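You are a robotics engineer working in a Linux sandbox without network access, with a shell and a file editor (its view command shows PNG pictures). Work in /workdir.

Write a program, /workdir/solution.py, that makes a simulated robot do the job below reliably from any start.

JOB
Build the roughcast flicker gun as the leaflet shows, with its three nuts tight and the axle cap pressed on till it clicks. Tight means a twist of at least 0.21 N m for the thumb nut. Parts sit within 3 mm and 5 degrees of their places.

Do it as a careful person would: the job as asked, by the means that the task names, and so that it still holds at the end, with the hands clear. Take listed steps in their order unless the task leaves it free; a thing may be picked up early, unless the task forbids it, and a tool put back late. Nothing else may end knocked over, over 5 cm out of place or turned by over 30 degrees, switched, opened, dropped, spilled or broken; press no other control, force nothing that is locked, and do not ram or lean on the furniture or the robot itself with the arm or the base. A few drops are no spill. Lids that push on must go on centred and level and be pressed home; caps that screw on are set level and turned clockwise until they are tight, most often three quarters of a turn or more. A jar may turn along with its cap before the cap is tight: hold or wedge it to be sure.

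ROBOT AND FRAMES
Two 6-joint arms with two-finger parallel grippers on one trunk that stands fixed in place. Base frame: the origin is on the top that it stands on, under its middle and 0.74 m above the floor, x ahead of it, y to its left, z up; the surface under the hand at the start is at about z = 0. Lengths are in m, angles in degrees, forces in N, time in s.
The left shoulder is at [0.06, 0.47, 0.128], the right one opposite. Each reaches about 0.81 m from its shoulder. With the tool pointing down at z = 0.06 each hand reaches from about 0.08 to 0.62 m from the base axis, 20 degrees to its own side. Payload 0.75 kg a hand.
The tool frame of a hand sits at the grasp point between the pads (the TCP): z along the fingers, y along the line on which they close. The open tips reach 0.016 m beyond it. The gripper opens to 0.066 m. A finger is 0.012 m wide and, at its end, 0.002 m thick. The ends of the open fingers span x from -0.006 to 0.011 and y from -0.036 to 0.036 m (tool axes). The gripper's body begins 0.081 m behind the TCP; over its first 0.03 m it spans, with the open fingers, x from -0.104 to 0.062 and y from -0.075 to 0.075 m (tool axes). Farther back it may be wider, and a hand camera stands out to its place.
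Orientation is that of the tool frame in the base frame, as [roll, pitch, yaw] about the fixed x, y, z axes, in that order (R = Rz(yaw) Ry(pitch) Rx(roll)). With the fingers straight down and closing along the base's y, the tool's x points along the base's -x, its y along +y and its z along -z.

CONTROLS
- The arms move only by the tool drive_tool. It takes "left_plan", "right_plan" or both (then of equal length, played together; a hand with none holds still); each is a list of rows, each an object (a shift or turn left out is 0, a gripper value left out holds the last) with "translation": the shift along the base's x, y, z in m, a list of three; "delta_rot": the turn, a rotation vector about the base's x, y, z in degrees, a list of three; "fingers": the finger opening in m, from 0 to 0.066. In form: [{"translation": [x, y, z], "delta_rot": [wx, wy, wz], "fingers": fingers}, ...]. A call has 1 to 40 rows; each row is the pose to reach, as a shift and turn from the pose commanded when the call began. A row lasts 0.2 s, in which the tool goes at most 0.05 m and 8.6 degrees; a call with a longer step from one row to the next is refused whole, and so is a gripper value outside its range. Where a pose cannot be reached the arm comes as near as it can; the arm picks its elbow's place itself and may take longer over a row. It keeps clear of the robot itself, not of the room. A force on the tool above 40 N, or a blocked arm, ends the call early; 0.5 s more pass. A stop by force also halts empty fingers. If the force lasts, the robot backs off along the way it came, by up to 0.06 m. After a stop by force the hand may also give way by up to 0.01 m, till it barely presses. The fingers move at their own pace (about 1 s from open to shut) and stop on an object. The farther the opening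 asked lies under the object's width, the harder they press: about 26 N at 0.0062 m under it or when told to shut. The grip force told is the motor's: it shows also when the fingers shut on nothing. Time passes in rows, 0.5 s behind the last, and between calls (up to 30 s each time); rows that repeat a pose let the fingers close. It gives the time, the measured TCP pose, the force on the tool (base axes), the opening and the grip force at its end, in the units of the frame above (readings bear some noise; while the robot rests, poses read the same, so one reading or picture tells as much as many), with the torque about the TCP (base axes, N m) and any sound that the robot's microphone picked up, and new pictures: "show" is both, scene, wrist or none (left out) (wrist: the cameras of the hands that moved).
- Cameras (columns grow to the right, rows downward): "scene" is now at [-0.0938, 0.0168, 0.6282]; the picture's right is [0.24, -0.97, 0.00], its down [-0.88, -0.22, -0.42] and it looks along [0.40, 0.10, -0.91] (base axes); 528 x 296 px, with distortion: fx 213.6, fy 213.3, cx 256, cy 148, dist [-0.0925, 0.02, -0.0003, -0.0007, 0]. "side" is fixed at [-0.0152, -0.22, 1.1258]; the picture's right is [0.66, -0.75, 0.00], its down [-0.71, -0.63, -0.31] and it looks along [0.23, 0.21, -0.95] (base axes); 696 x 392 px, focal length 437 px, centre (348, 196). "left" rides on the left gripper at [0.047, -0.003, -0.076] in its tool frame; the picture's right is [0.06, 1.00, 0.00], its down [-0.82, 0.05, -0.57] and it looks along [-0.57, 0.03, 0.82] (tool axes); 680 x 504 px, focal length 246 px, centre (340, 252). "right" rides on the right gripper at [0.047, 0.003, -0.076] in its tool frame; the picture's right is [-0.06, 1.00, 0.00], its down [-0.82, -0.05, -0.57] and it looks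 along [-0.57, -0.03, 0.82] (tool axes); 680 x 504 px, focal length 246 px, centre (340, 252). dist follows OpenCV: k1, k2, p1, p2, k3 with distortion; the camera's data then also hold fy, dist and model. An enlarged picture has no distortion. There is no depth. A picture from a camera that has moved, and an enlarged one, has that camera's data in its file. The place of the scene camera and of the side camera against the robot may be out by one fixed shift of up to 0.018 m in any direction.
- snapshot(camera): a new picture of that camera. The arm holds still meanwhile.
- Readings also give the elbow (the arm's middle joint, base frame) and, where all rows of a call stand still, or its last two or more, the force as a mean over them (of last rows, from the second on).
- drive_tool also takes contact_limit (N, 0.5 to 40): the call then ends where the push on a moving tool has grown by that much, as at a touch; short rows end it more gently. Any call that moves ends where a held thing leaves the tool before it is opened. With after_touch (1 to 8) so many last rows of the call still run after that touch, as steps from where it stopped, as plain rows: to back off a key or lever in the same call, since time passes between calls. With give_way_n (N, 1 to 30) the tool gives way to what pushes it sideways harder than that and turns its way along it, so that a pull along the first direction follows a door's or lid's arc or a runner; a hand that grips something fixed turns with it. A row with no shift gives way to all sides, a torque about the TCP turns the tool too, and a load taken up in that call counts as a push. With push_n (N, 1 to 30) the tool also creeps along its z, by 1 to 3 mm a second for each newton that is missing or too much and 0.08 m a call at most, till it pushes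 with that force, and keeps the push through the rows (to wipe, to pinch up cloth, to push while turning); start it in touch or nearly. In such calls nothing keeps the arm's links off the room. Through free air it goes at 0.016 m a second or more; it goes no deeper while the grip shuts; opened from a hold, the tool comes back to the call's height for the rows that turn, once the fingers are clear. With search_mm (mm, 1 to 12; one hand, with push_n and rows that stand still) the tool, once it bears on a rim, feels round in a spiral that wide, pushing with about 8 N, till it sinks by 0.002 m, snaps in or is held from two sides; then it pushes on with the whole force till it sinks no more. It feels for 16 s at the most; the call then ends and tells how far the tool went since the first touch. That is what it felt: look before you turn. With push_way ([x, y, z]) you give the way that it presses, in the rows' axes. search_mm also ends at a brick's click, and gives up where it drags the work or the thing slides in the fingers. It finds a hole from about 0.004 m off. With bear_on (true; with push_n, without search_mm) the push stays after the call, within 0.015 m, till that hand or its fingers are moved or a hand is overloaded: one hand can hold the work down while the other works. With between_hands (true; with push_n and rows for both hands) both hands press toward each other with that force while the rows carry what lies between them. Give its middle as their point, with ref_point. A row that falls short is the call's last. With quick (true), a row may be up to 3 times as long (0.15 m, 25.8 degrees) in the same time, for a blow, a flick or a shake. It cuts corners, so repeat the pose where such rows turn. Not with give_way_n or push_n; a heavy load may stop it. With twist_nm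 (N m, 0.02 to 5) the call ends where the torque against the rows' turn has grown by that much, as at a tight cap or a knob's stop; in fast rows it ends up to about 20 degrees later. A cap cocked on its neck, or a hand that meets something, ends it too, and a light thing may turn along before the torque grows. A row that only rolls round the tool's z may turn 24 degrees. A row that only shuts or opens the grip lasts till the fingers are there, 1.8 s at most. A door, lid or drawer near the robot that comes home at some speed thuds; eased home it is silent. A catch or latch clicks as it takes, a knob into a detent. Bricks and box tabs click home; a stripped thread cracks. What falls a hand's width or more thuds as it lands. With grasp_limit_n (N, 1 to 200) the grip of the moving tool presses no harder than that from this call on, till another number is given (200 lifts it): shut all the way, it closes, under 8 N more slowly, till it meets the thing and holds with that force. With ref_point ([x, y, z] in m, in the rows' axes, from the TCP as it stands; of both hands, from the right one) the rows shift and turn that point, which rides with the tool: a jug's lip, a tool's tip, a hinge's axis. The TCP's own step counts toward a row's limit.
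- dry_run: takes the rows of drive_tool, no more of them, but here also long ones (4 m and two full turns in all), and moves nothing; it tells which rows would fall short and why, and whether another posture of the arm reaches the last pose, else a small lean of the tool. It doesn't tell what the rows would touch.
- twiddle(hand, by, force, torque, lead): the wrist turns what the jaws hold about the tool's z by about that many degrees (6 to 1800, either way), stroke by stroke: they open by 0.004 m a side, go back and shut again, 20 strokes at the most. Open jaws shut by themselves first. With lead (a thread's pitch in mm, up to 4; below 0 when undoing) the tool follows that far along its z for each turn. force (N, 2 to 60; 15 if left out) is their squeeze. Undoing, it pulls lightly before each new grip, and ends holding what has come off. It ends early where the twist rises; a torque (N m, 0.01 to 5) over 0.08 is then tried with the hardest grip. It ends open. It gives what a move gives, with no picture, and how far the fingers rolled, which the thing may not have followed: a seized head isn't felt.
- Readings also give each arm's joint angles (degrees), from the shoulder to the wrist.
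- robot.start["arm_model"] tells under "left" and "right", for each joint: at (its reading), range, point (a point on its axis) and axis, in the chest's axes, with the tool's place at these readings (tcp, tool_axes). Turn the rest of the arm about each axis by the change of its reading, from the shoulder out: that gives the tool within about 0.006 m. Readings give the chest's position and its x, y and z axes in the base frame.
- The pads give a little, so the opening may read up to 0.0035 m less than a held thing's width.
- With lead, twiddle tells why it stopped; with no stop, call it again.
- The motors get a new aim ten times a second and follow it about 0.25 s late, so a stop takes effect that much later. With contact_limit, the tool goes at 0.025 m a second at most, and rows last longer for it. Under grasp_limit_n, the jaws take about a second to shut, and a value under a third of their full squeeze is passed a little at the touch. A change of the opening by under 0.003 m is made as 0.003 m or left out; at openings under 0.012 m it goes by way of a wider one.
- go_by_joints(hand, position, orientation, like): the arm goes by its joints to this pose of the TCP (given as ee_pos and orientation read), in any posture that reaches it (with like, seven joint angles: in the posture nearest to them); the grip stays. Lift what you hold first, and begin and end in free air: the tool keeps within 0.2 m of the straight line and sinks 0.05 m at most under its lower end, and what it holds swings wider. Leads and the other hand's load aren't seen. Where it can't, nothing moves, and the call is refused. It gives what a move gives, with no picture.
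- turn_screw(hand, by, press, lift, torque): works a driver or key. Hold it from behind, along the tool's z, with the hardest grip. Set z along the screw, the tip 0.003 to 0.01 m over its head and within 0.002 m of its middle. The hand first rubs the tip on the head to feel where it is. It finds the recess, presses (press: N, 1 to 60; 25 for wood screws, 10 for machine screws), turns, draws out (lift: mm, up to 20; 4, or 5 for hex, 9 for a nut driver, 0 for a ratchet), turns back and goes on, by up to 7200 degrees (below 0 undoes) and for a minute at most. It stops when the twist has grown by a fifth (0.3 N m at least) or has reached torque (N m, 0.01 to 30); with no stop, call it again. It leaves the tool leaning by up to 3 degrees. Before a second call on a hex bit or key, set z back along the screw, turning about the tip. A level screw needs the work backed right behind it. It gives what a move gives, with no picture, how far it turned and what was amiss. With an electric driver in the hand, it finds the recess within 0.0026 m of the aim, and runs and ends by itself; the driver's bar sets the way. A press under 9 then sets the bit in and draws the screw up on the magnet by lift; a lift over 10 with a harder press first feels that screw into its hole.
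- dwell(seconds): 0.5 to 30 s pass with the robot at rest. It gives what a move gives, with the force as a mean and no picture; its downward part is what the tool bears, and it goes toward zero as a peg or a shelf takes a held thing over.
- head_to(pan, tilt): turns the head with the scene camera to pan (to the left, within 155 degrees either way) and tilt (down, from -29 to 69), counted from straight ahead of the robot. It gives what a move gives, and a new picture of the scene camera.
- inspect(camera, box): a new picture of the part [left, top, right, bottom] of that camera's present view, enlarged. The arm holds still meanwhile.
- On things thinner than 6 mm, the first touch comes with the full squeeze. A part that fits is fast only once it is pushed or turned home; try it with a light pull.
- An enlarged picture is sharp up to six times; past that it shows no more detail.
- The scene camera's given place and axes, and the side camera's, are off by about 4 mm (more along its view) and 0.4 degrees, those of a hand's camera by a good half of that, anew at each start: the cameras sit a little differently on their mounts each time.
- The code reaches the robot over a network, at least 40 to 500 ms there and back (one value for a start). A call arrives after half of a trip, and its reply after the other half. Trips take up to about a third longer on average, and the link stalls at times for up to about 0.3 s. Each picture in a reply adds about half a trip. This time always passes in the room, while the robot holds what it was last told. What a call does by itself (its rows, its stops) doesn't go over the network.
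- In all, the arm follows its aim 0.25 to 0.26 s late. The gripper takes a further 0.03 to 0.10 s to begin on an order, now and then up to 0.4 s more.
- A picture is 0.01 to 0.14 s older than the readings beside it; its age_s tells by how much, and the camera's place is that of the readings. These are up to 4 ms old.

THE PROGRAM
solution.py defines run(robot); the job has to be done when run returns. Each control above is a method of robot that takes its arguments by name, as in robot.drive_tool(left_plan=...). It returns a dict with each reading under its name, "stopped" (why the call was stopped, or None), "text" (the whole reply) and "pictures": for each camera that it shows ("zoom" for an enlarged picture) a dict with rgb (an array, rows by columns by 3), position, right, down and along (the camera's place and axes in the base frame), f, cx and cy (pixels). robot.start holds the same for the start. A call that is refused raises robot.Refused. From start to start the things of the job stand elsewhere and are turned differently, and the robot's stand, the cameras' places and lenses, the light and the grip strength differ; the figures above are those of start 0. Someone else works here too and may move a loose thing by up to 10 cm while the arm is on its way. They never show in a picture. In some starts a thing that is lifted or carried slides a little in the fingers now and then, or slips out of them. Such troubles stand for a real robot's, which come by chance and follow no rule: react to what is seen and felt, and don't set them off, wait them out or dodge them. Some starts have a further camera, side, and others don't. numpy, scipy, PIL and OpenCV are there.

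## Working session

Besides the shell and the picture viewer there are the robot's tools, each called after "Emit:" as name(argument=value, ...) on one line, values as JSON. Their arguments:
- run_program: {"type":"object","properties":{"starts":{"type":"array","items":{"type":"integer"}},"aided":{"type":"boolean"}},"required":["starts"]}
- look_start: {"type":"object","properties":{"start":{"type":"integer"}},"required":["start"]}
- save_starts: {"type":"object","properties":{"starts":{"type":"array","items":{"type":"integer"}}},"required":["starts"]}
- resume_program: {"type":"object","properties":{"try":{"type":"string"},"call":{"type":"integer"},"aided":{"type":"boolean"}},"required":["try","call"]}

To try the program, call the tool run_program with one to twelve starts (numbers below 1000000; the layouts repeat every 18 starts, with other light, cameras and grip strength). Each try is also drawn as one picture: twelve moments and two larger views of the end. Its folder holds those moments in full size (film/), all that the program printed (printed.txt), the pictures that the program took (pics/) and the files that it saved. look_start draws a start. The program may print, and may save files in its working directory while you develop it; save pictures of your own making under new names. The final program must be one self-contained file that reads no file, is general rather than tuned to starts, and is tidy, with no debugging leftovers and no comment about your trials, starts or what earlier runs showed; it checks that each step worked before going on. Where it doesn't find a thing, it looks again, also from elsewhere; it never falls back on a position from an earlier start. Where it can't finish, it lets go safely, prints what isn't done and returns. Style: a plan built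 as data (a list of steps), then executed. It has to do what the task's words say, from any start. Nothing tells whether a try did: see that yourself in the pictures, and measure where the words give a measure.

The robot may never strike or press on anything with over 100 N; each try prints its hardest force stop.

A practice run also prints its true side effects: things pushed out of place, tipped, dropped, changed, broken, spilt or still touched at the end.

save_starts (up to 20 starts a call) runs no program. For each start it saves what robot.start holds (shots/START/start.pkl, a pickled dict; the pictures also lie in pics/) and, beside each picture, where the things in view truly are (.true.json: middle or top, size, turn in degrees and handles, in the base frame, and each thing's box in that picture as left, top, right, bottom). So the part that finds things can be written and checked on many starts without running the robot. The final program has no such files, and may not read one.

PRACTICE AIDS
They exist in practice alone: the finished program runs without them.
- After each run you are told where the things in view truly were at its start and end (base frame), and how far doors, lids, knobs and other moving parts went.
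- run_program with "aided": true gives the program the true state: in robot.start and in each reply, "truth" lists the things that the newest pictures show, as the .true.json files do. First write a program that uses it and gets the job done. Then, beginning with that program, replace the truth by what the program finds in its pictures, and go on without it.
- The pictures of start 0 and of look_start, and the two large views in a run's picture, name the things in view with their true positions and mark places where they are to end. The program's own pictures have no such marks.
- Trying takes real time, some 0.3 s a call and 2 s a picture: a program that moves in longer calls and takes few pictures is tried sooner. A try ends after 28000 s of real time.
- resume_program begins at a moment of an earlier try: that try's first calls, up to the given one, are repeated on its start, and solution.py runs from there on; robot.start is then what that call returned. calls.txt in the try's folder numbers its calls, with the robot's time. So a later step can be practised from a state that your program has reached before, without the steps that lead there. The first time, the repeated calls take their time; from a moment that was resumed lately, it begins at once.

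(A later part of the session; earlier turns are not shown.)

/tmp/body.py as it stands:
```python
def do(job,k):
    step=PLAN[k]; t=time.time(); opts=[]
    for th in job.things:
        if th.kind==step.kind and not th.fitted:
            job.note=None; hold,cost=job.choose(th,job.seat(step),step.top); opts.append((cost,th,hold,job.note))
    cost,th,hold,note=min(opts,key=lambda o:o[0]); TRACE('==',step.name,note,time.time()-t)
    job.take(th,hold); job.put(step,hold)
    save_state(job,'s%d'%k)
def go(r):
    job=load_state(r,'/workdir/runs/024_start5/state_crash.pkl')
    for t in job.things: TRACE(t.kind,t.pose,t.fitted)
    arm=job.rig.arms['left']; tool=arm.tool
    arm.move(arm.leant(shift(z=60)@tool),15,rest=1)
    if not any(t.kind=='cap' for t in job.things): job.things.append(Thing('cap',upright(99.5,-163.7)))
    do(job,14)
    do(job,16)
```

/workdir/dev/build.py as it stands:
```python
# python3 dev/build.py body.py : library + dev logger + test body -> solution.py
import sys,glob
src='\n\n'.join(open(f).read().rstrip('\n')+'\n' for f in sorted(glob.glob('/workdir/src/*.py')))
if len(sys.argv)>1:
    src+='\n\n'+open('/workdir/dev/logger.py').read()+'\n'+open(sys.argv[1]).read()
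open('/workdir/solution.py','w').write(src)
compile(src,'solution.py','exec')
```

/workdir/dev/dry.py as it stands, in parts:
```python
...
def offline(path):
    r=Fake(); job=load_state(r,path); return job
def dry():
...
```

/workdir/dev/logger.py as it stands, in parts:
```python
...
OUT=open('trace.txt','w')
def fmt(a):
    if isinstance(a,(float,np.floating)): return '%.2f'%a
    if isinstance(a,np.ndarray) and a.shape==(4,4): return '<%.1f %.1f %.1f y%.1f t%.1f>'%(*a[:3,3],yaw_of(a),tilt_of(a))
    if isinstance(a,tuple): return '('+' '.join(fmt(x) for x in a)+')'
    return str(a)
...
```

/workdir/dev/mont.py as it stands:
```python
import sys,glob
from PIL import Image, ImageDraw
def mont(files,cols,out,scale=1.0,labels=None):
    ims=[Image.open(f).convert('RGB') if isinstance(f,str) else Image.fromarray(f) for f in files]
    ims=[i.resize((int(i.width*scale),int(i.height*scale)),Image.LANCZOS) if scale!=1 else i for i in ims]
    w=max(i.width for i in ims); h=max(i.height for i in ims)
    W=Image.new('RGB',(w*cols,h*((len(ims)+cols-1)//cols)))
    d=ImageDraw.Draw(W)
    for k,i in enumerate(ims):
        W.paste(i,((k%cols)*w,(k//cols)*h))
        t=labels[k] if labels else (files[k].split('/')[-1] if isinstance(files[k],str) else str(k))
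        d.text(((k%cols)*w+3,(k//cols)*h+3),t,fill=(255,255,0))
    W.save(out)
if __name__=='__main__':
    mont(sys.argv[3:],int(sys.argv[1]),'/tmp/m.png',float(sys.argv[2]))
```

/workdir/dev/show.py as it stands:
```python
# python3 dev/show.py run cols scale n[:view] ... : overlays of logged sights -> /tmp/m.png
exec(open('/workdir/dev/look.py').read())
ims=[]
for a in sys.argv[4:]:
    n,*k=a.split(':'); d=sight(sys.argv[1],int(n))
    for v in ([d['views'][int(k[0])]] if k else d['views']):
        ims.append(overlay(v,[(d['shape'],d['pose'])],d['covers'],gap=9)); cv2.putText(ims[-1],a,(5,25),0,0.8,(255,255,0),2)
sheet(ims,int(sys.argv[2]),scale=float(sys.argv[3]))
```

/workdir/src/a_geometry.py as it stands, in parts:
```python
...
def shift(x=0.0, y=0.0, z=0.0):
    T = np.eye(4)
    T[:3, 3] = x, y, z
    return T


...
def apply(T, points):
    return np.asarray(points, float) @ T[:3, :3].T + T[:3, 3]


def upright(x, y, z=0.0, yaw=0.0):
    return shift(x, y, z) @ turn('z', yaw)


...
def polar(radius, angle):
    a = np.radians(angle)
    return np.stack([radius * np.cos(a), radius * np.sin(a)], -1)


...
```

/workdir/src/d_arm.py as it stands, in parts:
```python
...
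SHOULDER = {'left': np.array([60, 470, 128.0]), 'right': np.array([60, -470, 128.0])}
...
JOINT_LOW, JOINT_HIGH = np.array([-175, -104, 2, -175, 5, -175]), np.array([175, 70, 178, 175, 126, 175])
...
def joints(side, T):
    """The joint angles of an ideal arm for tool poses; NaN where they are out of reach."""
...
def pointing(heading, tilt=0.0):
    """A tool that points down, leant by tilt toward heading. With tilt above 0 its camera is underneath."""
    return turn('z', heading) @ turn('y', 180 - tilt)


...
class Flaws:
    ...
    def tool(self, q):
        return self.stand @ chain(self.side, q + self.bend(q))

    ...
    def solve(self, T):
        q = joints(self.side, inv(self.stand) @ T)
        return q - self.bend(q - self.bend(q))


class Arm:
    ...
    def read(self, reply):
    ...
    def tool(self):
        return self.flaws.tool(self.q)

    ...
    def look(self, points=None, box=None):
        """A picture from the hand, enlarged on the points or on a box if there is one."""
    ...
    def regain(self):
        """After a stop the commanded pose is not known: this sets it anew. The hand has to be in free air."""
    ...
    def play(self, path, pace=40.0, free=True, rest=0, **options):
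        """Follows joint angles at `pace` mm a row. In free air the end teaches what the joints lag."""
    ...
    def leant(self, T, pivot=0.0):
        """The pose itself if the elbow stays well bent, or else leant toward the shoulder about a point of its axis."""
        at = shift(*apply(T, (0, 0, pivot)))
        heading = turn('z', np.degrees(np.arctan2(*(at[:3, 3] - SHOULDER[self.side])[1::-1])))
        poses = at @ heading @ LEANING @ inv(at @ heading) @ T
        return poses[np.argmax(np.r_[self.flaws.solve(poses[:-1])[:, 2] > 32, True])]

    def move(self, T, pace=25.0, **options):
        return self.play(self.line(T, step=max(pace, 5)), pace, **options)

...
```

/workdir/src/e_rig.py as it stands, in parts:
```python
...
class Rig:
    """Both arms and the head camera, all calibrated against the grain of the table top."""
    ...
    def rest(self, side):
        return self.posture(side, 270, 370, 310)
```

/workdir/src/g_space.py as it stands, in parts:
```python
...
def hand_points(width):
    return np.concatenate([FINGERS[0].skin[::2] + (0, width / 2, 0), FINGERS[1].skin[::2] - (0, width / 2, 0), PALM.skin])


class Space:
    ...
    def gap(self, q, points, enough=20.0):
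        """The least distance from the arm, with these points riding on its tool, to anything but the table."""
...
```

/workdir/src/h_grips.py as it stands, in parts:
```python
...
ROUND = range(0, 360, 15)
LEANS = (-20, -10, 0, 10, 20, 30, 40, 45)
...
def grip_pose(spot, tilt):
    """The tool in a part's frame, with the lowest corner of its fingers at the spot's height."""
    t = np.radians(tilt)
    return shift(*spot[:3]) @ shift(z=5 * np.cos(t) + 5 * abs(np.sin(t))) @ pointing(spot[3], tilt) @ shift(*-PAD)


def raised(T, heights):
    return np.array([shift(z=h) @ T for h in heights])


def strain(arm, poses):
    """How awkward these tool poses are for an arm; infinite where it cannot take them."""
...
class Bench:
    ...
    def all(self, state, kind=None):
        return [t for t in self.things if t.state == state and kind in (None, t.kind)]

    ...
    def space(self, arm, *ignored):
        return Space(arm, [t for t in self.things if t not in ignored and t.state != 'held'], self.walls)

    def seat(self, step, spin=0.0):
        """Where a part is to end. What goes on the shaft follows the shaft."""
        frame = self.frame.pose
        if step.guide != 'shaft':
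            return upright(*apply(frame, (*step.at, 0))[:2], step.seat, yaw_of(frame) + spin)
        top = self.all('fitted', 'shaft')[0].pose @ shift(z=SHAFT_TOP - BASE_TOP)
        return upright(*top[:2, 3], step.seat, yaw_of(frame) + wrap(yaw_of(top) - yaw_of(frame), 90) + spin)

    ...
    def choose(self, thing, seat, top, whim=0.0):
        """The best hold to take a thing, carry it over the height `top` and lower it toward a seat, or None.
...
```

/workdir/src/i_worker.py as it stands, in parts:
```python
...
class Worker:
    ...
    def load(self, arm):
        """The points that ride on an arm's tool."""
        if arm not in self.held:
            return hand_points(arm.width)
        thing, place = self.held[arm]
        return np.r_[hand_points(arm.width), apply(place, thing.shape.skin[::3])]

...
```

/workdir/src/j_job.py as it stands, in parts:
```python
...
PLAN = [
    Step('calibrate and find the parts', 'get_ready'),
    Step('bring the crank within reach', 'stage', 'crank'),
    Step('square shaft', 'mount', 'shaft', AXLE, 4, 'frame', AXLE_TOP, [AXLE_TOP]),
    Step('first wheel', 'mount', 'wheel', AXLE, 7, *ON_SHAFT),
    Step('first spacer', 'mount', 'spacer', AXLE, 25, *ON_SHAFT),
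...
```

```bash
cd /workdir && cat > /tmp/c3.py <<'E'
exec(open('/workdir/dev/dry.py').read())
job=offline('/workdir/runs/029_start22/state_s20.pkl'); b=job.bench; step=PLAN[21]
for t in b.things: print(t.kind,t.state,fmt(t.pose))
print(b.walls)
cap=b.all('loose','cap')[0]; seat=b.seat(step)
print(b.choose(cap,seat,step.top))
h=b.choose(cap,upright(200,-100),10); print(h and (h.arm.side,h.cost))
for arm in b.arms:
  for tilt in LEANS:
    s=[(strain(arm,raised(seat@grip_pose((0,0,3,hd),tilt),(0,43))),hd) for hd in ROUND]
    c,hd=min(s)
    if c<np.inf: print(arm.side,tilt,c,hd,[round(b.space(arm,cap).gap(q,hand_points(24),6),1) for q in arm.flaws.solve(raised(seat@grip_pose((0,0,3,hd),tilt),(0,6,23,43)))])
E
python3 /tmp/c3.py
```

```text
post fixed <0.0 0.0 0.0 y0.0 t0.0>
leaflet fixed <535.6 -6.2 0.0 y0.3 t0.0>
frame fitted <340.3 32.8 -0.0 y-92.3 t0.0>
plate fitted <340.7 33.3 116.8 y-92.5 t0.2>
hood fitted <340.1 33.0 3.4 y-92.3 t0.2>
rack fixed <378.4 457.7 -0.0 y-89.7 t0.1>
crank fitted <339.9 32.9 148.7 y-91.7 t3.5>
wheel fitted <340.8 33.8 37.1 y87.5 t0.1>
wheel fitted <339.6 35.3 97.0 y-2.1 t0.1>
wheel fitted <339.0 32.8 7.9 y-2.2 t0.1>
wheel fitted <339.4 34.5 66.6 y-2.2 t0.0>
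spacer fitted <339.7 35.4 25.6 y57.7 t0.1>
shaft fitted <340.1 34.2 4.0 y-92.2 t0.0>
handle fitted <418.6 114.8 4.1 y-32.3 t0.1>
bar fitted <350.0 -27.0 3.5 y-77.3 t0.2>
nut fitted <418.8 115.2 120.8 y-30.0 t0.0>
nut fitted <263.6 -43.9 120.9 y5.5 t0.0>
nut fitted <411.0 10.8 121.0 y3.3 t0.0>
cap loose <571.9 -339.6 -0.0 y0.0 t0.0>
spacer fitted <340.2 34.9 55.4 y-77.3 t0.1>
spacer fitted <339.6 34.6 85.4 y42.7 t0.2>
[np.int64(779), np.int64(604)]
None
('right', np.float64(0.08815419390102408))
left -20 0.4321054467304194 165 [np.float64(0.8), 6, 6, 6]
left -10 0.3128318016965958 150 [np.float64(0.8), 6, 6, 6]
left 0 0.9922619335531091 165 [np.float64(1.3), 6, 6, 6]
left 10 0.017712467061033414 45 [np.float64(1.5), 6, 6, 6]
left 20 0.02949705215163675 30 [np.float64(1.6), 6, 6, 6]
left 30 0.03985877388169752 30 [np.float64(1.6), 6, 6, 6]
left 40 0.08044187118812288 30 [np.float64(2.0), 6, 6, 6]
left 45 0.4950843323507528 30 [np.float64(1.9), 6, 6, 6]
right -20 0.7579782050604773 300 [np.float64(0.4), 6, 6, 6]
right 20 0.01147800058605825 150 [np.float64(2.4), 6, 6, 6]
right 30 0.0105513930783794 150 [np.float64(1.8), 6, 6, 6]
right 40 0.012042548551625667 150 [np.float64(1.5), 6, 6, 6]
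right 45 0.12168781127559214 150 [np.float64(0.3), np.float64(5.2), 6, 6]
```

```bash
cd /workdir && cat > /tmp/p1.py <<'E'
def go(r):
    rig=Rig(r); arm=rig.arms['left']; arm.regain(); arm.move(arm.leant(shift(z=max(300-arm.tool[2,3],0))@arm.tool)); arm.play([rig.rest('left')])
    out=[]
    for bearing,radius,tilt in itertools.product((-40,-85),(140,160,180,200),(0,15,30)):
        line=''
        for hd in range(-150,151,30):
            poses=[shift(*(SHOULDER['left'][:2]+polar(rr,bearing)),z)@pointing(bearing+hd,tilt) for rr,z in ((280,200),(radius,200),(radius,10))]
            q=joints('left',np.array(poses))
            if not ((q>JOINT_LOW)&(q<JOINT_HIGH)).all(): line+='    J '; continue
            rows=[{'translation':((T-arm.aim)[:3,3]/1000).tolist(),'delta_rot':Rotation.from_matrix(T[:3,:3]@arm.aim[:3,:3].T).as_rotvec(degrees=True).tolist()} for T in poses]
            t=r.dry_run(left_plan=rows)['text']; out.append((bearing,radius,tilt,hd,t))
            import re
            m=re.findall(r"row 3[^\n]*?short by ([\d.]+)",t)
            line+='%5s%s'%(int(float(m[-1])*1000) if m else '.','b' if 'body' in t else ' ')
        print(bearing,radius,'%2d'%tilt,line,file=OUT)
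    print([o[-1][:400] for o in out if 'body' in o[-1]][:1],file=OUT)
    pickle.dump(out,open('probe.pkl','wb'))
E
python3 dev/build.py /tmp/p1.py
```

```text
(no output)
```

Emit:
run_program(starts=[22], aided=true)

```text
start 22: the program ran to its end; ended at 70 s after 265 calls; force stops 0; side effects: none; picture: runs/030_start22/film.png
truly, at the start (base frame, m): flicker gun frame middle [0.343, 0.041, 0.085], turned -93.0 degrees; square shaft middle [0.315, 0.46, 0.092], turned -90.0 degrees; spring comb wheel middle [0.265, 0.22, 0.009], turned -90.0 degrees; nylon spacer middle [0.284, -0.311, 0.006], turned -5.0 degrees; spring comb wheel middle [0.204, 0.359, 0.009], turned -31.0 degrees; nylon spacer middle [0.429, -0.371, 0.006], turned 31.0 degrees; spring comb wheel middle [0.245, -0.151, 0.009], turned -87.0 degrees; nylon spacer middle [0.603, -0.287, 0.006], turned -96.0 degrees; spring comb wheel middle [0.172, -0.273, 0.009], turned 86.0 degrees; flicker bar middle [0.38, 0.46, 0.07], turned -90.0 degrees; wooden carrying handle middle [0.573, 0.292, 0.056], turned 170.0 degrees; curved hood middle [0.425, -0.237, 0.056], turned -86.0 degrees; upper side plate middle [0.439, 0.29, 0.013], turned -90.0 degrees; crank middle [0.485, -0.055, 0.025], turned -95.0 degrees; thumb nut middle [0.176, 0.094, 0.007], turned 0.0 degrees; thumb nut middle [0.155, 0.037, 0.007], turned -144.0 degrees
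truly, at the end (base frame, m): flicker gun frame middle [0.343, 0.041, 0.085], turned -93.0 degrees; square shaft middle [0.315, 0.46, 0.092], turned -90.0 degrees; spring comb wheel middle [0.265, 0.22, 0.009], turned -90.0 degrees; nylon spacer middle [0.284, -0.311, 0.006], turned -5.0 degrees; spring comb wheel middle [0.204, 0.359, 0.009], turned -31.0 degrees; nylon spacer middle [0.429, -0.371, 0.006], turned 31.0 degrees; spring comb wheel middle [0.245, -0.151, 0.009], turned -87.0 degrees; nylon spacer middle [0.603, -0.287, 0.006], turned -96.0 degrees; spring comb wheel middle [0.172, -0.273, 0.009], turned 86.0 degrees; flicker bar middle [0.38, 0.46, 0.07], turned -90.0 degrees; wooden carrying handle middle [0.573, 0.292, 0.056], turned 170.0 degrees; curved hood middle [0.425, -0.237, 0.056], turned -86.0 degrees; upper side plate middle [0.439, 0.29, 0.013], turned -90.0 degrees; crank middle [0.485, -0.055, 0.025], turned -95.0 degrees; thumb nut middle [0.176, 0.094, 0.007], turned 0.0 degrees; thumb nut middle [0.155, 0.037, 0.007], turned -144.0 degrees
wall 37 cpu 1 calls 265
```

```bash
cd /workdir && cat runs/030_start22/trace.txt
```

```text
-40 140  0    70b   91b   91b   91b   75b    4b   91b   92b   91b   91b   64b
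-40 140 15    67b   93b   92b   92b   77b   41b   82b   95b   92b   91b   16b
-40 140 30    85b   94b   92b   92b   77b    J    90b   94b   92b   92b    . 
-40 160  0    26b   69b   68b   65b    3b    4b   31b   73b   68b   62b    . 
-40 160 15     .    64b   70b   70b   42b   21b   49b   75b   68b   55b    . 
-40 160 30     .    54b   74b   72b   58b   52b   64b   77b   66b   26b    . 
-40 180  0     .    32b    .    28b    .     .     .    32b    .    21b    . 
-40 180 15     .     .     7b   43b   18b   21b    .    46b    6b    .     . 
-40 180 30     .     .     6b   55b   47b   41b   50b   56b    4b    .     . 
-40 200  0     .     .     .     .     .     .     .     .     .     .     . 
-40 200 15     .     .     .     .     .     .     .     .     .     .     . 
-40 200 30     .     .     .    17b    .    40b    6b   19b    .     .     . 
-85 140  0     .    78b   95b   96b   72b    7b   53b   89b   98b   95b   66b
-85 140 15     .    76b   95b   98b   76b   42b   65b   87b   99b   95b   49b
-85 140 30     .    90b   96b   98b   81b    J    92b   87b   99b   97b    . 
-85 160  0     .    46b   58b   60b   27b    4b    4b   42b   59b   56b   14b
-85 160 15     .     .    53b   67b   46b   24b   40b   61b   65b   46b    . 
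-85 160 30     .     .    48b   72b   60b   45b   53b   70b   70b    .     . 
-85 180  0     .     .     6b    6b    .     .     .     .     7b    4b    . 
-85 180 15     .     .     3b   14b    .    19b   15b   15b   15b    .     . 
-85 180 30     .     .     .    24b   47b   43b   46b   56b   21b    .     . 
-85 200  0     .     .     .     .     .     .     .     .     .     .     . 
-85 200 15     .     .     .     .     .     .     .     .     .     .     . 
-85 200 30     .     .     .     .     .    38b    .    16b    .     .     . 
["left hand would fall short: row 3 (row 3: the arm would meet the robot's body; short by 0.07 m and 0.0 degrees; no clear posture reaches the last pose from here; it does with the tool turned by [5.0, 30.0, 0.0] degrees about the base axes)"]
```

```bash
cd /workdir && cat > /tmp/c4.py <<'E'
exec(open('/workdir/dev/look.py').read())
out=pickle.load(open('/workdir/runs/030_start22/probe.pkl','rb')); P=hand_points(66)
import re
rows=[]
for b,r,t,hd,text in out:
    T=shift(*polar(r,b),10)@pointing(b+hd,t); p=apply(T,P); rad=norm(p[:,:2],axis=1)
    rows.append(('body' in text,rad.min(),p[rad.argmin(),2],*[rad[p[:,2]<h].min() for h in (100,120,150)],b,r,t,hd))
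a=np.array(rows,float)
for k in (1,3,4,5): print(k,'max bad',a[a[:,0]==1,k].max(),'min ok',a[a[:,0]==0,k].min(), 'ok lost',(a[a[:,0]==0,k]<a[a[:,0]==1,k].max()).sum(),(a[:,0]==0).sum())
print(a[a[:,0]==1][np.argsort(-a[a[:,0]==1,1])[:8]])
E
python3 /tmp/c4.py
```

```text
1 max bad 109.4922061230427 min ok 37.622387243903894 ok lost 48 111
3 max bad 117.30726657975781 min ok 39.06382760520323 ok lost 38 111
4 max bad 113.60697157709743 min ok 37.622387243903894 ok lost 43 111
5 max bad 109.4922061230427 min ok 37.622387243903894 ok lost 44 111
[[   1.    109.49  139.21  113.61  113.61  109.49  -40.    160.     30.    120.  ]
 [   1.    109.05  132.78  113.61  113.61  109.05  -40.    160.     30.   -120.  ]
 [   1.    103.27   91.92  103.27  103.27  103.27  -85.    180.     30.     90.  ]
 [   1.    103.27   91.92  103.27  103.27  103.27  -40.    180.     30.    -90.  ]
 [   1.    103.27   91.92  103.27  103.27  103.27  -40.    180.     30.     90.  ]
 [   1.    102.    113.22  102.05  102.    102.    -85.    180.     15.     90.  ]
 [   1.    102.    113.22  102.01  102.    102.    -85.    180.     15.    -90.  ]
 [   1.    102.    113.22  102.01  102.    102.    -40.    180.     15.    -90.  ]]
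```

```bash
cd /workdir && cat >> /tmp/c4.py <<'E'
bad=a[:,0]==1; res=[]
for x,y,z in itertools.product((-20,-10,0,10,20),(30,40,50,60,78),(-70,-95,-120,-150)):
    d=np.array([norm(apply(shift(*polar(r,b),10)@pointing(b+hd,t),[(x,y,z),(x,-y,z)])[:,:2],axis=1).min() for b,r,t,hd,_ in out])
    res.append(((d[~bad]<d[bad].max()).sum(),x,y,z,d[bad].max()))
print(sorted(res)[:6])
E
python3 /tmp/c4.py | tail -1
```

```text
[(np.int64(35), 10, 30, -70, np.float64(169.68578826683338)), (np.int64(41), 0, 30, -70, np.float64(167.70509831248424)), (np.int64(49), -10, 30, -95, np.float64(172.62676501632066)), (np.int64(50), 0, 30, -95, np.float64(173.41968708982563)), (np.int64(50), 10, 40, -70, np.float64(167.61046130757055)), (np.int64(54), -10, 30, -120, np.float64(177.15811101678986))]
```

```bash
cd /workdir && for s in 18 19 20 21 22 23; do grep " seated " runs/029_start$s/trace.txt | sed -E 's/^[0-9]+ [0-9]+s seated //; s/(set on the |first |second |third |fourth |square |flicker |upper |axle )//g' | tr '\n' ';'; echo; done; echo; for s in 18 21; do grep -B1 " seated " runs/029_start$s/trace.txt | grep sight | sed -E 's/^[0-9]+ [0-9]+s //' ; done
```

```text
shaft (0.78 0.27) 1.11;wheel (2.25 0.85) 1.43;spacer (1.09 0.14) 1.60;wheel (1.65 1.27) 1.48;spacer (1.24 0.16) 1.40;wheel (0.99 0.97) 1.11;spacer (0.59 0.19) 1.43;wheel (0.92 0.38) 1.53;handle (0.64 0.14) 1.20;bar (1.02 0.20) 1.30;hood (1.17 0.30) 1.23;plate (1.14 0.38) 1.33;nut (0.42 0.36) 1.40;nut (0.46 0.33) 1.34;nut (0.39 0.29) 1.58;crank (3.11 4.66) 1.31;cap (1.30 0.42) 1.23;
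shaft (1.01 0.38) 1.24;wheel (1.93 0.33) 1.47;spacer (2.44 0.16) 1.32;wheel (2.31 0.13) 1.38;spacer (0.78 0.32) 1.50;wheel (0.96 0.09) 1.10;spacer (0.74 0.31) 1.52;wheel (0.74 0.25) 1.55;handle (0.89 0.07) 1.25;bar (0.12 0.32) 1.61;hood (1.17 0.14) 1.26;plate (0.44 0.56) 1.39;nut (0.67 0.24) 1.50;
shaft (1.53 0.25) 1.37;wheel (1.25 3.32) 1.39;spacer (1.39 0.53) 1.54;wheel (0.79 0.32) 1.18;spacer (1.57 0.44) 1.44;wheel (1.09 0.24) 1.61;spacer (1.45 0.04) 1.32;wheel (2.69 0.27) 1.48;handle (0.64 0.16) 1.34;bar (0.40 0.32) 1.64;hood (0.82 0.04) 1.22;plate (0.73 0.15) 1.33;nut (0.83 0.23) 1.45;nut (1.02 0.16) 1.53;nut (0.23 0.32) 1.49;
shaft (1.01 0.35) 1.16;wheel (0.78 0.11) 1.36;spacer (1.10 0.26) 1.48;wheel (1.18 0.09) 1.39;spacer (1.30 0.15) 1.12;wheel (1.53 0.11) 1.16;spacer (0.83 0.23) 1.46;wheel (1.83 0.24) 1.52;handle (0.36 0.09) 1.23;bar (0.21 0.33) 1.46;hood (1.18 0.43) 1.18;plate (1.56 0.08) 1.46;nut (0.48 0.08) 1.50;nut (0.97 0.12) 1.51;nut (0.60 0.31) 1.55;crank (1.98 3.07) 0.85;cap (1.66 0.06) 1.37;
shaft (1.69 0.19) 1.34;wheel (1.93 0.14) 1.40;spacer (1.43 0.13) 1.44;wheel (0.79 0.14) 1.02;spacer (0.86 0.12) 1.61;wheel (0.82 0.18) 1.74;spacer (0.76 0.18) 1.60;wheel (1.25 0.27) 1.54;handle (0.19 0.09) 1.27;bar (0.53 0.24) 1.54;hood (0.67 0.15) 1.30;plate (0.74 0.23) 1.33;nut (0.49 0.51) 1.46;nut (0.86 0.10) 1.45;nut (0.80 0.32) 1.54;crank (4.64 3.52) 1.23;
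shaft (1.01 0.41) 1.27;wheel (0.90 0.12) 1.46;spacer (0.45 0.15) 1.41;wheel (0.96 0.09) 1.60;spacer (0.78 0.17) 1.54;wheel (1.05 0.12) 1.67;spacer (0.42 0.13) 1.35;wheel (0.71 0.23) 1.41;handle (0.70 0.09) 1.34;bar (0.45 0.42) 1.50;hood (2.09 0.36) 1.20;plate (0.73 0.18) 1.47;nut (0.40 0.31) 1.56;nut (0.66 0.07) 1.58;nut (0.46 0.46) 1.37;crank (3.41 2.61) 1.00;cap (0.37 0.06) 1.34;

sight#7 shaft <299.2 50.6 4.4 y-80.5 t0.3> d [ 0.1  0.7  0.4  0.  -0.3  0. ] m 0.67/0.44 seen 0.95
sight#16 wheel <298.2 50.6 8.7 y10.4 t0.1> d [-0.9 -1.2  1.7  0.1 -0.   0.9] m 0.73/0.70 seen 0.57
sight#22 spacer <297.7 49.8 26.0 y24.6 t0.1> d [-0.3 -0.2  1.  -0.  -0.1  0. ] m 0.82/0.78 seen 0.49
sight#28 wheel <298.1 51.2 38.6 y10.8 t0.1> d [ 0.3  0.5  1.6 -0.   0.1  1.3] m 0.78/0.70 seen 0.54
sight#34 spacer <297.7 50.5 55.7 y-80.4 t0.2> d [-0.  -1.   0.7  0.1  0.1  0. ] m 0.71/0.68 seen 0.56
sight#40 wheel <298.5 50.2 67.0 y-169.5 t0.4> d [-0.4 -0.8 -0.   0.4 -0.   1. ] m 0.58/0.53 seen 0.59
sight#46 spacer <298.3 50.7 85.6 y-125.4 t0.2> d [-0.2 -0.2  0.6 -0.1  0.2 -0. ] m 0.75/0.68 seen 0.67
sight#52 wheel <298.3 49.5 97.1 y99.9 t0.1> d [ 0.8  0.5  0.1 -0.1  0.1  0.4] m 0.78/0.74 seen 0.56
sight#58 handle <358.1 146.4 4.3 y-50.4 t0.1> d [ 0.4 -0.6  0.3 -0.1 -0.1 -0. ] m 0.61/0.59 seen 0.74
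sight#64 bar <320.3 -5.1 4.9 y-65.4 t0.2> d [-0.5 -0.1  0.9 -0.2  0.  -0. ] m 0.67/0.62 seen 0.53
sight#73 hood <299.0 49.5 3.0 y-80.5 t0.3> d [ 0.7  0.4 -1.   0.3 -0.1 -0.1] m 0.62/0.61 seen 0.67
sight#78 plate <299.2 51.1 116.9 y-80.1 t0.1> d [-0.8  0.8 -0.1 -0.  -0.1  0.4] m 0.71/0.62 seen 0.72
sight#84 nut <357.9 147.3 128.8 y129.2 t0.4> d [ 0.3  0.1 -0.2 -0.4 -0.  -0.3] m 0.72/0.67 seen 0.94
sight#100 nut <371.9 44.3 128.6 y39.5 t0.3> d [-0.1 -0.1 -0.4 -0.3 -0.2 -0.2] m 0.70/0.64 seen 0.95
sight#124 nut <250.7 -36.0 128.7 y47.4 t0.3> d [-0.2  0.1 -0.3 -0.2  0.2 -0.1] m 0.81/0.78 seen 0.95
sight#142 crank <297.1 61.7 148.0 y-72.3 t4.7> d [ 0.1 -0.3  5.   0.2  4.7  0.6] m 0.68/0.63 seen 0.68
sight#148 cap <296.1 62.8 161.2 y62.1 t0.4> d [ 0.3  0.5  1.2  0.1 -0.4 -0. ] m 0.66/0.58 seen 0.93
sight#14 shaft <339.4 18.9 4.9 y-84.8 t0.4> d [ 0.   0.2  0.9  0.  -0.3 -0. ] m 0.72/0.44 seen 0.57
sight#120 wheel <339.1 21.7 7.6 y4.4 t0.1> d [ 0.5 -0.1  0.6  0.1 -0.  -0.1] m 0.72/0.65 seen 0.55
sight#126 spacer <338.0 21.6 25.9 y-55.5 t0.3> d [-0.4 -0.5  0.9  0.3 -0.   0. ] m 0.75/0.73 seen 0.56
sight#172 wheel <339.4 21.4 37.2 y-85.5 t0.1> d [-1.1  0.2  0.2 -0.1 -0.   0. ] m 0.72/0.67 seen 0.57
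sight#178 spacer <339.2 21.5 56.0 y-145.6 t0.2> d [ 0.5  0.6  1.   0.1 -0.1  0. ] m 0.57/0.55 seen 0.46
sight#184 wheel <339.6 21.9 66.7 y4.3 t0.1> d [-1.5  0.2 -0.3  0.  -0.  -0.1] m 0.59/0.56 seen 0.62
sight#191 spacer <338.4 22.1 85.2 y49.4 t0.2> d [-0.7  0.4  0.2  0.  -0.2  0. ] m 0.74/0.72 seen 0.67
sight#197 wheel <339.4 22.0 97.2 y4.2 t0.1> d [-1.8 -0.2  0.2  0.1 -0.1 -0.2] m 0.78/0.74 seen 0.62
sight#203 handle <406.9 112.2 4.1 y-130.5 t0.1> d [ 0.  -0.2  0.1  0.1  0.   0. ] m 0.64/0.59 seen 0.92
sight#209 bar <355.8 -37.2 3.9 y-70.5 t0.3> d [ 0.4 -0.1 -0.1 -0.2 -0.2  0. ] m 0.77/0.69 seen 0.49
sight#222 hood <336.7 19.9 3.0 y-85.1 t0.4> d [-0.6 -0.6 -1.  -0.4  0.1 -0.1] m 0.60/0.58 seen 0.85
sight#227 plate <338.5 20.3 116.5 y-84.9 t0.0> d [-0.9  1.2 -0.5 -0.  -0.   0.1] m 0.75/0.71 seen 0.70
sight#233 nut <404.5 110.4 128.8 y34.9 t0.1> d [-0.1 -0.4 -0.2  0.  -0.1 -0. ] m 0.76/0.74 seen 0.97
sight#250 nut <409.6 8.1 128.2 y-24.2 t0.1> d [-0.3  0.5 -0.8 -0.  -0.1  0.6] m 0.77/0.74 seen 0.98
sight#269 nut <280.3 -63.7 128.5 y100.9 t0.3> d [-0.2  0.2 -0.5  0.3  0.2  0. ] m 0.78/0.77 seen 0.94
sight#285 crank <337.9 28.9 146.3 y-79.3 t3.1> d [-0.3  0.4  3.3  0.1  3.1  0.2] m 0.52/0.33 seen 0.94
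sight#291 cap <335.7 27.7 159.4 y10.6 t0.1> d [-1.5 -0.5 -0.6  0.1  0.  -0. ] m 0.72/0.65 seen 1.00
```

```bash
cd /workdir && awk '/STATE s14/,/STATE s19/' runs/029_start23/trace.txt | grep -E "sight.* nut|stroke|tighten|regrip|STATE" | sed -E 's/^[0-9]+ [0-9]+s //; s/ d \[.*\] m/ m/; s/sight#[0-9]+ //; s/regrip \[[^]]*\] \[[^]]*\]/regrip/; s/ +/ /g' | cut -c1-90 | paste -sd'|' | sed 's/|nut/\nnut/g' | cut -c1-420
```

```text
STATE s14 412
nut <423.8 130.4 128.7 y34.7 t0.1> m 0.80/0.78 seen 0.95|regrip [ 0.46 0.91 20.33] 0.14|stroke 164.54 0.11 25.00 [ 4.1 -4.8 6.6] None
nut <423.7 130.6 127.6 y71.4 t0.1> m 0.78/0.74 seen 0.94|regrip [ 0.01 0.97 18.8 ] 0.14|stroke 164.31 0.08 26.70 [-2.4 1.1 -0.3] None
nut <423.7 130.5 126.3 y101.9 t0.2> m 0.81/0.77 seen 0.90|regrip [ 0.97 -1.78 19. ] 0.23|stroke 164.29 0.07 26.50 [-3.1 1.7 0.5] None
nut <423.5 130.6 125.3 y131.2 t0.1> m 0.80/0.77 seen 0.94|regrip [-0.11 0.22 18.42] 0.20|stroke 164.35 0.08 25.00 [ 1.4 -2.5 3.4] None
nut <423.7 130.6 124.0 y162.6 t0.2> m 0.78/0.72 seen 0.95|regrip [ 0.27 1.25 18.84] 0.33|stroke 164.27 0.09 26.50 [-2.7 2.3 -0.4] None
nut <423.7 130.5 123.0 y-166.6 t0.1> m 0.78/0.75 seen 0.94|regrip [ 0.42 -0.74 18.63] 0.41|stroke 164.68 0.10 26.50 [0.3 0.3 1.4] None
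nut <423.6 130.6 121.9 y-137.2 t0.1> m 0.76/0.71 seen 0.90|regrip [-0.26 0.65 19.49] 0.36|stroke 95.02 -0.25 25.00 [-0.2 1. -1.5] stopped in row 32 (left hand): the torque grew by 
nut <423.5 130.7 120.8 y-36.3 t0.0> m 0.76/0.71 seen 0.88|regrip [-2.23 -1.23 18.27] 0.11|tighten -32.30 0.46 25.00 [ 0.2 -2.7 4.7]|STATE s15 482
nut <196.3 51.2 0.4 y-0.7 t0.0> m 0.81/0.79 seen 1.00
nut <192.6 51.6 51.2 y7.9 t0.3> m 0.79/0.69 seen 0.89
nut <431.7 28.3 158.8 y35.8 t0.2> m 0.79/0.67 seen 0.91
nut <429.0 26.7 128.7 y34.5 t0.1> m 0.80/0.78 seen 0.97|STATE s16 505
nut <428.9 26.6 128.8 y34.6 t0.1> m 0.77/0.73 seen 0.97|regrip [ 0.98 -0.29 16.86] 6.39|stroke 164.45 0.05 25.00 [ 2.8 -4.3 2.9] None
nut <429.0 26.6 127.6 y51.2 t0.0> m 0.77/0.76 seen 0.95|regrip [ 0.68 0.07 16.79] 6.11|stroke 164.54 0.06 25.00 [ 3.6 -5. 6.9] None
nut <429.1 26.7 126.7 y96.1 t0.1> m 0.75/0.74 seen 0.94|regrip [ -5.95 -12.26 28.78] 7.31|TROUBLE tighten the second nut the fingers did not close on the nut
nut <429.2 26.7 126.5 y95.9 t0.1> m 0.77/0.75 seen 0.93|regrip [ 1.72 2.13 13.8 ] 5.45|stroke 164.89 0.11 25.00 [-3.1 2.1 -1. ] None
nut <429.0 27.0 125.3 y126.0 t0.1> m 0.77/0.76 seen 0.94|regrip [ 2.09 1.53 13.01] 5.38|stroke 164.80 0.09 25.00 [ 0.2 -0.8 3.2] None
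nut <428.8 27.0 124.3 y171.0 t0.1> m 0.77/0.75 seen 0.93|regrip [ 1.29 3.08 14.65] 5.23|stroke 164.80 0.10 25.00 [-6.1 6.6 -0.3] None
nut <428.8 26.9 123.2 y-173.8 t0.0> m 0.78/0.77 seen 0.94|regrip [ -4.26 -11. 28.89] 6.46|TROUBLE tighten the second nut the fingers did not close on the nut
nut <428.9 27.0 123.2 y-176.3 t0.1> m 0.77/0.75 seen 0.94|regrip [ 0.63 3.15 19.31] 5.62|stroke 164.92 0.12 25.00 [-4.2 3.1 0.6] None
nut <428.9 26.8 122.0 y-159.4 t0.1> m 0.79/0.76 seen 0.88|regrip [ 0.26 2.52 16.42] 5.30|stroke -122.12 -0.10 25.30 [ 4.2 -4.7 2.1] stopped in row 6 (left hand): the torque grew b
nut <428.7 27.2 121.9 y140.8 t0.1> m 0.69/0.66 seen 0.94|regrip [ 1.59 -2.94 17.79] 5.31|tighten -30.85 0.08 25.30 [ 3.1 -6.8 5. ]|tighten -26.77 0.10 25.00 [ 0.4 -3.2 4.9]|tighten -22.87 0.10 25.00 [ 2.6 -4.7 4.8]|tighten -18.90 0.11 25.00 [ 1.7 -4.6 5.3]|tighten -15.10 0.08 25.00 [ 1. -3. 4.8]|tighten -11.02 0.06 25.00 [-6.8 6.4 0. ]|tighten -6.95 0.08 25.00 [-6.6 6.6 -0.6]|tighten -2.87 0.10 25.00 [-5.8 6.8 -1.5]|
nut <429.2 27.0 121.8 y127.4 t0.1> m 0.77/0.74 seen 0.93|regrip [-0.45 3.16 17.63] 5.35|stroke -76.66 -0.18 25.30 [ 3.9 -4.4 2.7] stopped in row 11 (left hand): the torque grew b
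nut <428.8 27.4 121.2 y37.7 t0.0> m 0.70/0.67 seen 0.88|regrip [-1.43 -0.02 18.47] 5.59|tighten -30.74 0.04 25.30 [ 2.7 -4.7 8.2]|tighten -27.03 0.09 25.00 [-5.6 6. -0.7]|tighten -23.03 0.11 25.00 [-7.8 7.6 -0.4]|tighten -19.05 0.14 25.00 [-8.2 8.1 0.6]|tighten -15.26 0.14 25.00 [-7.4 7.8 0.4]|tighten -10.97 0.20 25.00 [-6.7 7.5 0.3]|tighten -7.18 0.20 25.00 [ 0.4 -1.7 8.7]|tighten -3.21 0.23 25.00 [-8.7 7.6 -0.8]|ti
nut <98.4 -1.6 0.1 y2.5 t0.1> m 0.59/0.53 seen 1.00
nut <98.8 -0.7 55.8 y2.6 t0.4> m 0.62/0.58 seen 0.98
nut <324.7 -65.8 157.6 y35.0 t0.3> m 0.68/0.57 seen 0.98
nut <290.5 -46.3 128.5 y41.2 t0.5> m 0.70/0.67 seen 0.96|STATE s18 689
nut <290.6 -46.5 128.0 y41.4 t0.1> m 0.74/0.73 seen 0.94|regrip [-0.79 0.69 15.72] 0.27|stroke 164.60 0.09 25.00 [4.1 4.8 5.1] None
nut <290.6 -46.4 126.9 y71.3 t0.1> m 0.75/0.72 seen 0.94|regrip [ 0.5 -0.9 16.73] 0.28|stroke 164.43 0.10 25.00 [2.7 2.9 1.9] None
nut <290.9 -46.5 125.9 y112.9 t0.1> m 0.78/0.76 seen 0.94|regrip [-0.52 0.76 17.04] 0.34|stroke 164.27 0.07 26.70 [1.8 2.1 3.5] None
nut <290.7 -46.4 124.6 y144.3 t0.1> m 0.76/0.73 seen 0.94|regrip [ 0.04 0.57 17.35] 0.27|stroke 164.37 0.08 26.50 [1.8 1.4 5.4] None
nut <290.6 -46.4 123.5 y174.0 t0.1> m 0.76/0.72 seen 0.94|regrip [ 1.34 3.76 16.97] 0.05|stroke 164.61 0.13 25.00 [3.4 3.2 6.3] None
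nut <290.4 -46.5 122.2 y-154.4 t0.1> m 0.74/0.72 seen 0.94|regrip [ 0.21 0.72 16.66] 0.42|stroke 164.67 0.10 26.50 [-0.6 -1.9 1.9] None
nut <290.5 -46.5 121.3 y-122.8 t0.1> m 0.72/0.67 seen 0.94|regrip [-0.26 0.56 15.52] 0.17|stroke -16.99 -0.16 26.70 [-2.6 -5.6 -2. ] stopped in row 20 (right hand): the torque grew
nut <289.9 -46.5 120.8 y87.5 t0.2> m 0.77/0.71 seen 0.87|regrip [-0.26 -1.79 16.13] 0.15|tighten -31.65 0.38 25.00 [-0.1 -2.6 1.1]|tighten -27.64 0.37 25.00 [-0.1 -2.9 3. ]|tighten -23.57 0.42 25.00 [ 1.5 -1.9 4. ]|STATE s19 761
```

```bash
cd /workdir && grep -h -B1 "TROUBLE" runs/029_start*/trace.txt | grep -v "^--" | grep -B1 -E "not where|not seen" | cut -c1-170; echo; cat runs/029_start*/trace.txt | grep sight# | awk '{k=$4; for(i=1;i<=NF;i++) if($i=="m"){split($(i+1),a,"/"); m=a[1]+a[2]}; n[k]++; if(m<1.0) l[k]=l[k]" "m} END{for(k in n) print k,n[k],l[k]}'; grep -h "search" runs/029_start*/trace.txt | cut -c1-100
```

```text
507 775s sight#93 nut <121.4 30.0 -0.7 y4.7 t0.1> d [ 0.3 -0.7 -0.8  0.1 -0.   4.5] m 0.43/0.41 seen 1.00
507 775s TROUBLE set on the second nut the nut is not where it was
--
71 137s sight#2 crank <514.4 16.1 5.6 y-85.8 t0.7> d [40.7 12.1  5.6  0.1  0.7  3.3] m 0.38/0.06 seen 0.43
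71 137s TROUBLE bring the crank within reach the crank is not where it was

rod 17 
spacer 73 
cap 12  0.92
nut 223  0.96 0.84 0.29
wheel 191 
shaft 125 
axle 3 
plate 48  0.69
frame 158  0.95 0.96 0.93 0.91 0.97
crank 33  0.91 0.85 0.44
hood 33 
handle 25 
bar 24 
949 1557s search spacer right <258.7 -478.4 210.1 y-52.0 t169.9>
261 432s search spacer left <257.9 478.8 214.4 y55.4 t170.3>
268 445s search spacer right <260.6 -480.0 214.7 y-52.2 t169.9>
322 540s search spacer left <259.7 478.6 213.6 y52.2 t170.0>
329 552s search spacer right <260.3 -477.1 213.1 y-48.8 t170.1>
335 563s search spacer right <501.8 -319.6 217.9 y67.5 t155.2>
```

```bash
cd /workdir && grep -H "sight#" runs/029_start*/trace.txt | awk '{for(i=1;i<=NF;i++) if($i=="m"){split($(i+1),a,"/"); m=a[1]+a[2]}; if(m<0.95) print}' | cut -c6-170; python3 dev/show.py 029_start18 2 0.8 93
```

```text
029_start18/trace.txt:507 775s sight#93 nut <121.4 30.0 -0.7 y4.7 t0.1> d [ 0.3 -0.7 -0.8  0.1 -0.   4.5] m 0.43/0.41 seen 1.00
029_start18/trace.txt:682 994s sight#113 nut <372.3 45.0 122.3 y99.9 t0.0> d [ 1.  -0.9  0.6 -0.   0.   2.3] m 0.16/0.13 seen 0.87
029_start19/trace.txt:77 163s sight#3 crank <496.7 108.2 58.5 y-93.0 t0.7> d [-0.5 -0.1  2.2 -0.8  0.7 -0.1] m 0.48/0.43 seen 0.43
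029_start20/trace.txt:430 699s sight#80 frame <333.6 32.0 -0.0 y-88.9 t0.0> d [-1.2  0.1 -0.  -0.  -0.   0. ] m 0.51/0.42 seen 0.78
029_start20/trace.txt:833 1330s sight#150 plate <335.0 40.0 116.6 y-83.6 t0.1> d [-7.9 -2.3 -0.1 -0.  -0.   5.5] m 0.40/0.29 seen 0.89
029_start21/trace.txt:140 262s sight#17 frame <339.2 18.9 -0.1 y-84.9 t0.0> d [-0.  -0.  -0.1 -0.  -0.  -0. ] m 0.47/0.44 seen 0.85
029_start21/trace.txt:1616 2579s sight#285 crank <337.9 28.9 146.3 y-79.3 t3.1> d [-0.3  0.4  3.3  0.1  3.1  0.2] m 0.52/0.33 seen 0.94
029_start21/trace.txt:1631 2603s sight#289 cap <337.4 30.9 193.6 y10.5 t0.1> d [ 0.8  0.9  0.1  0.3  0.  -0. ] m 0.48/0.44 seen 0.86
029_start23/trace.txt:71 137s sight#2 crank <514.4 16.1 5.6 y-85.8 t0.7> d [40.7 12.1  5.6  0.1  0.7  3.3] m 0.38/0.06 seen 0.43
```

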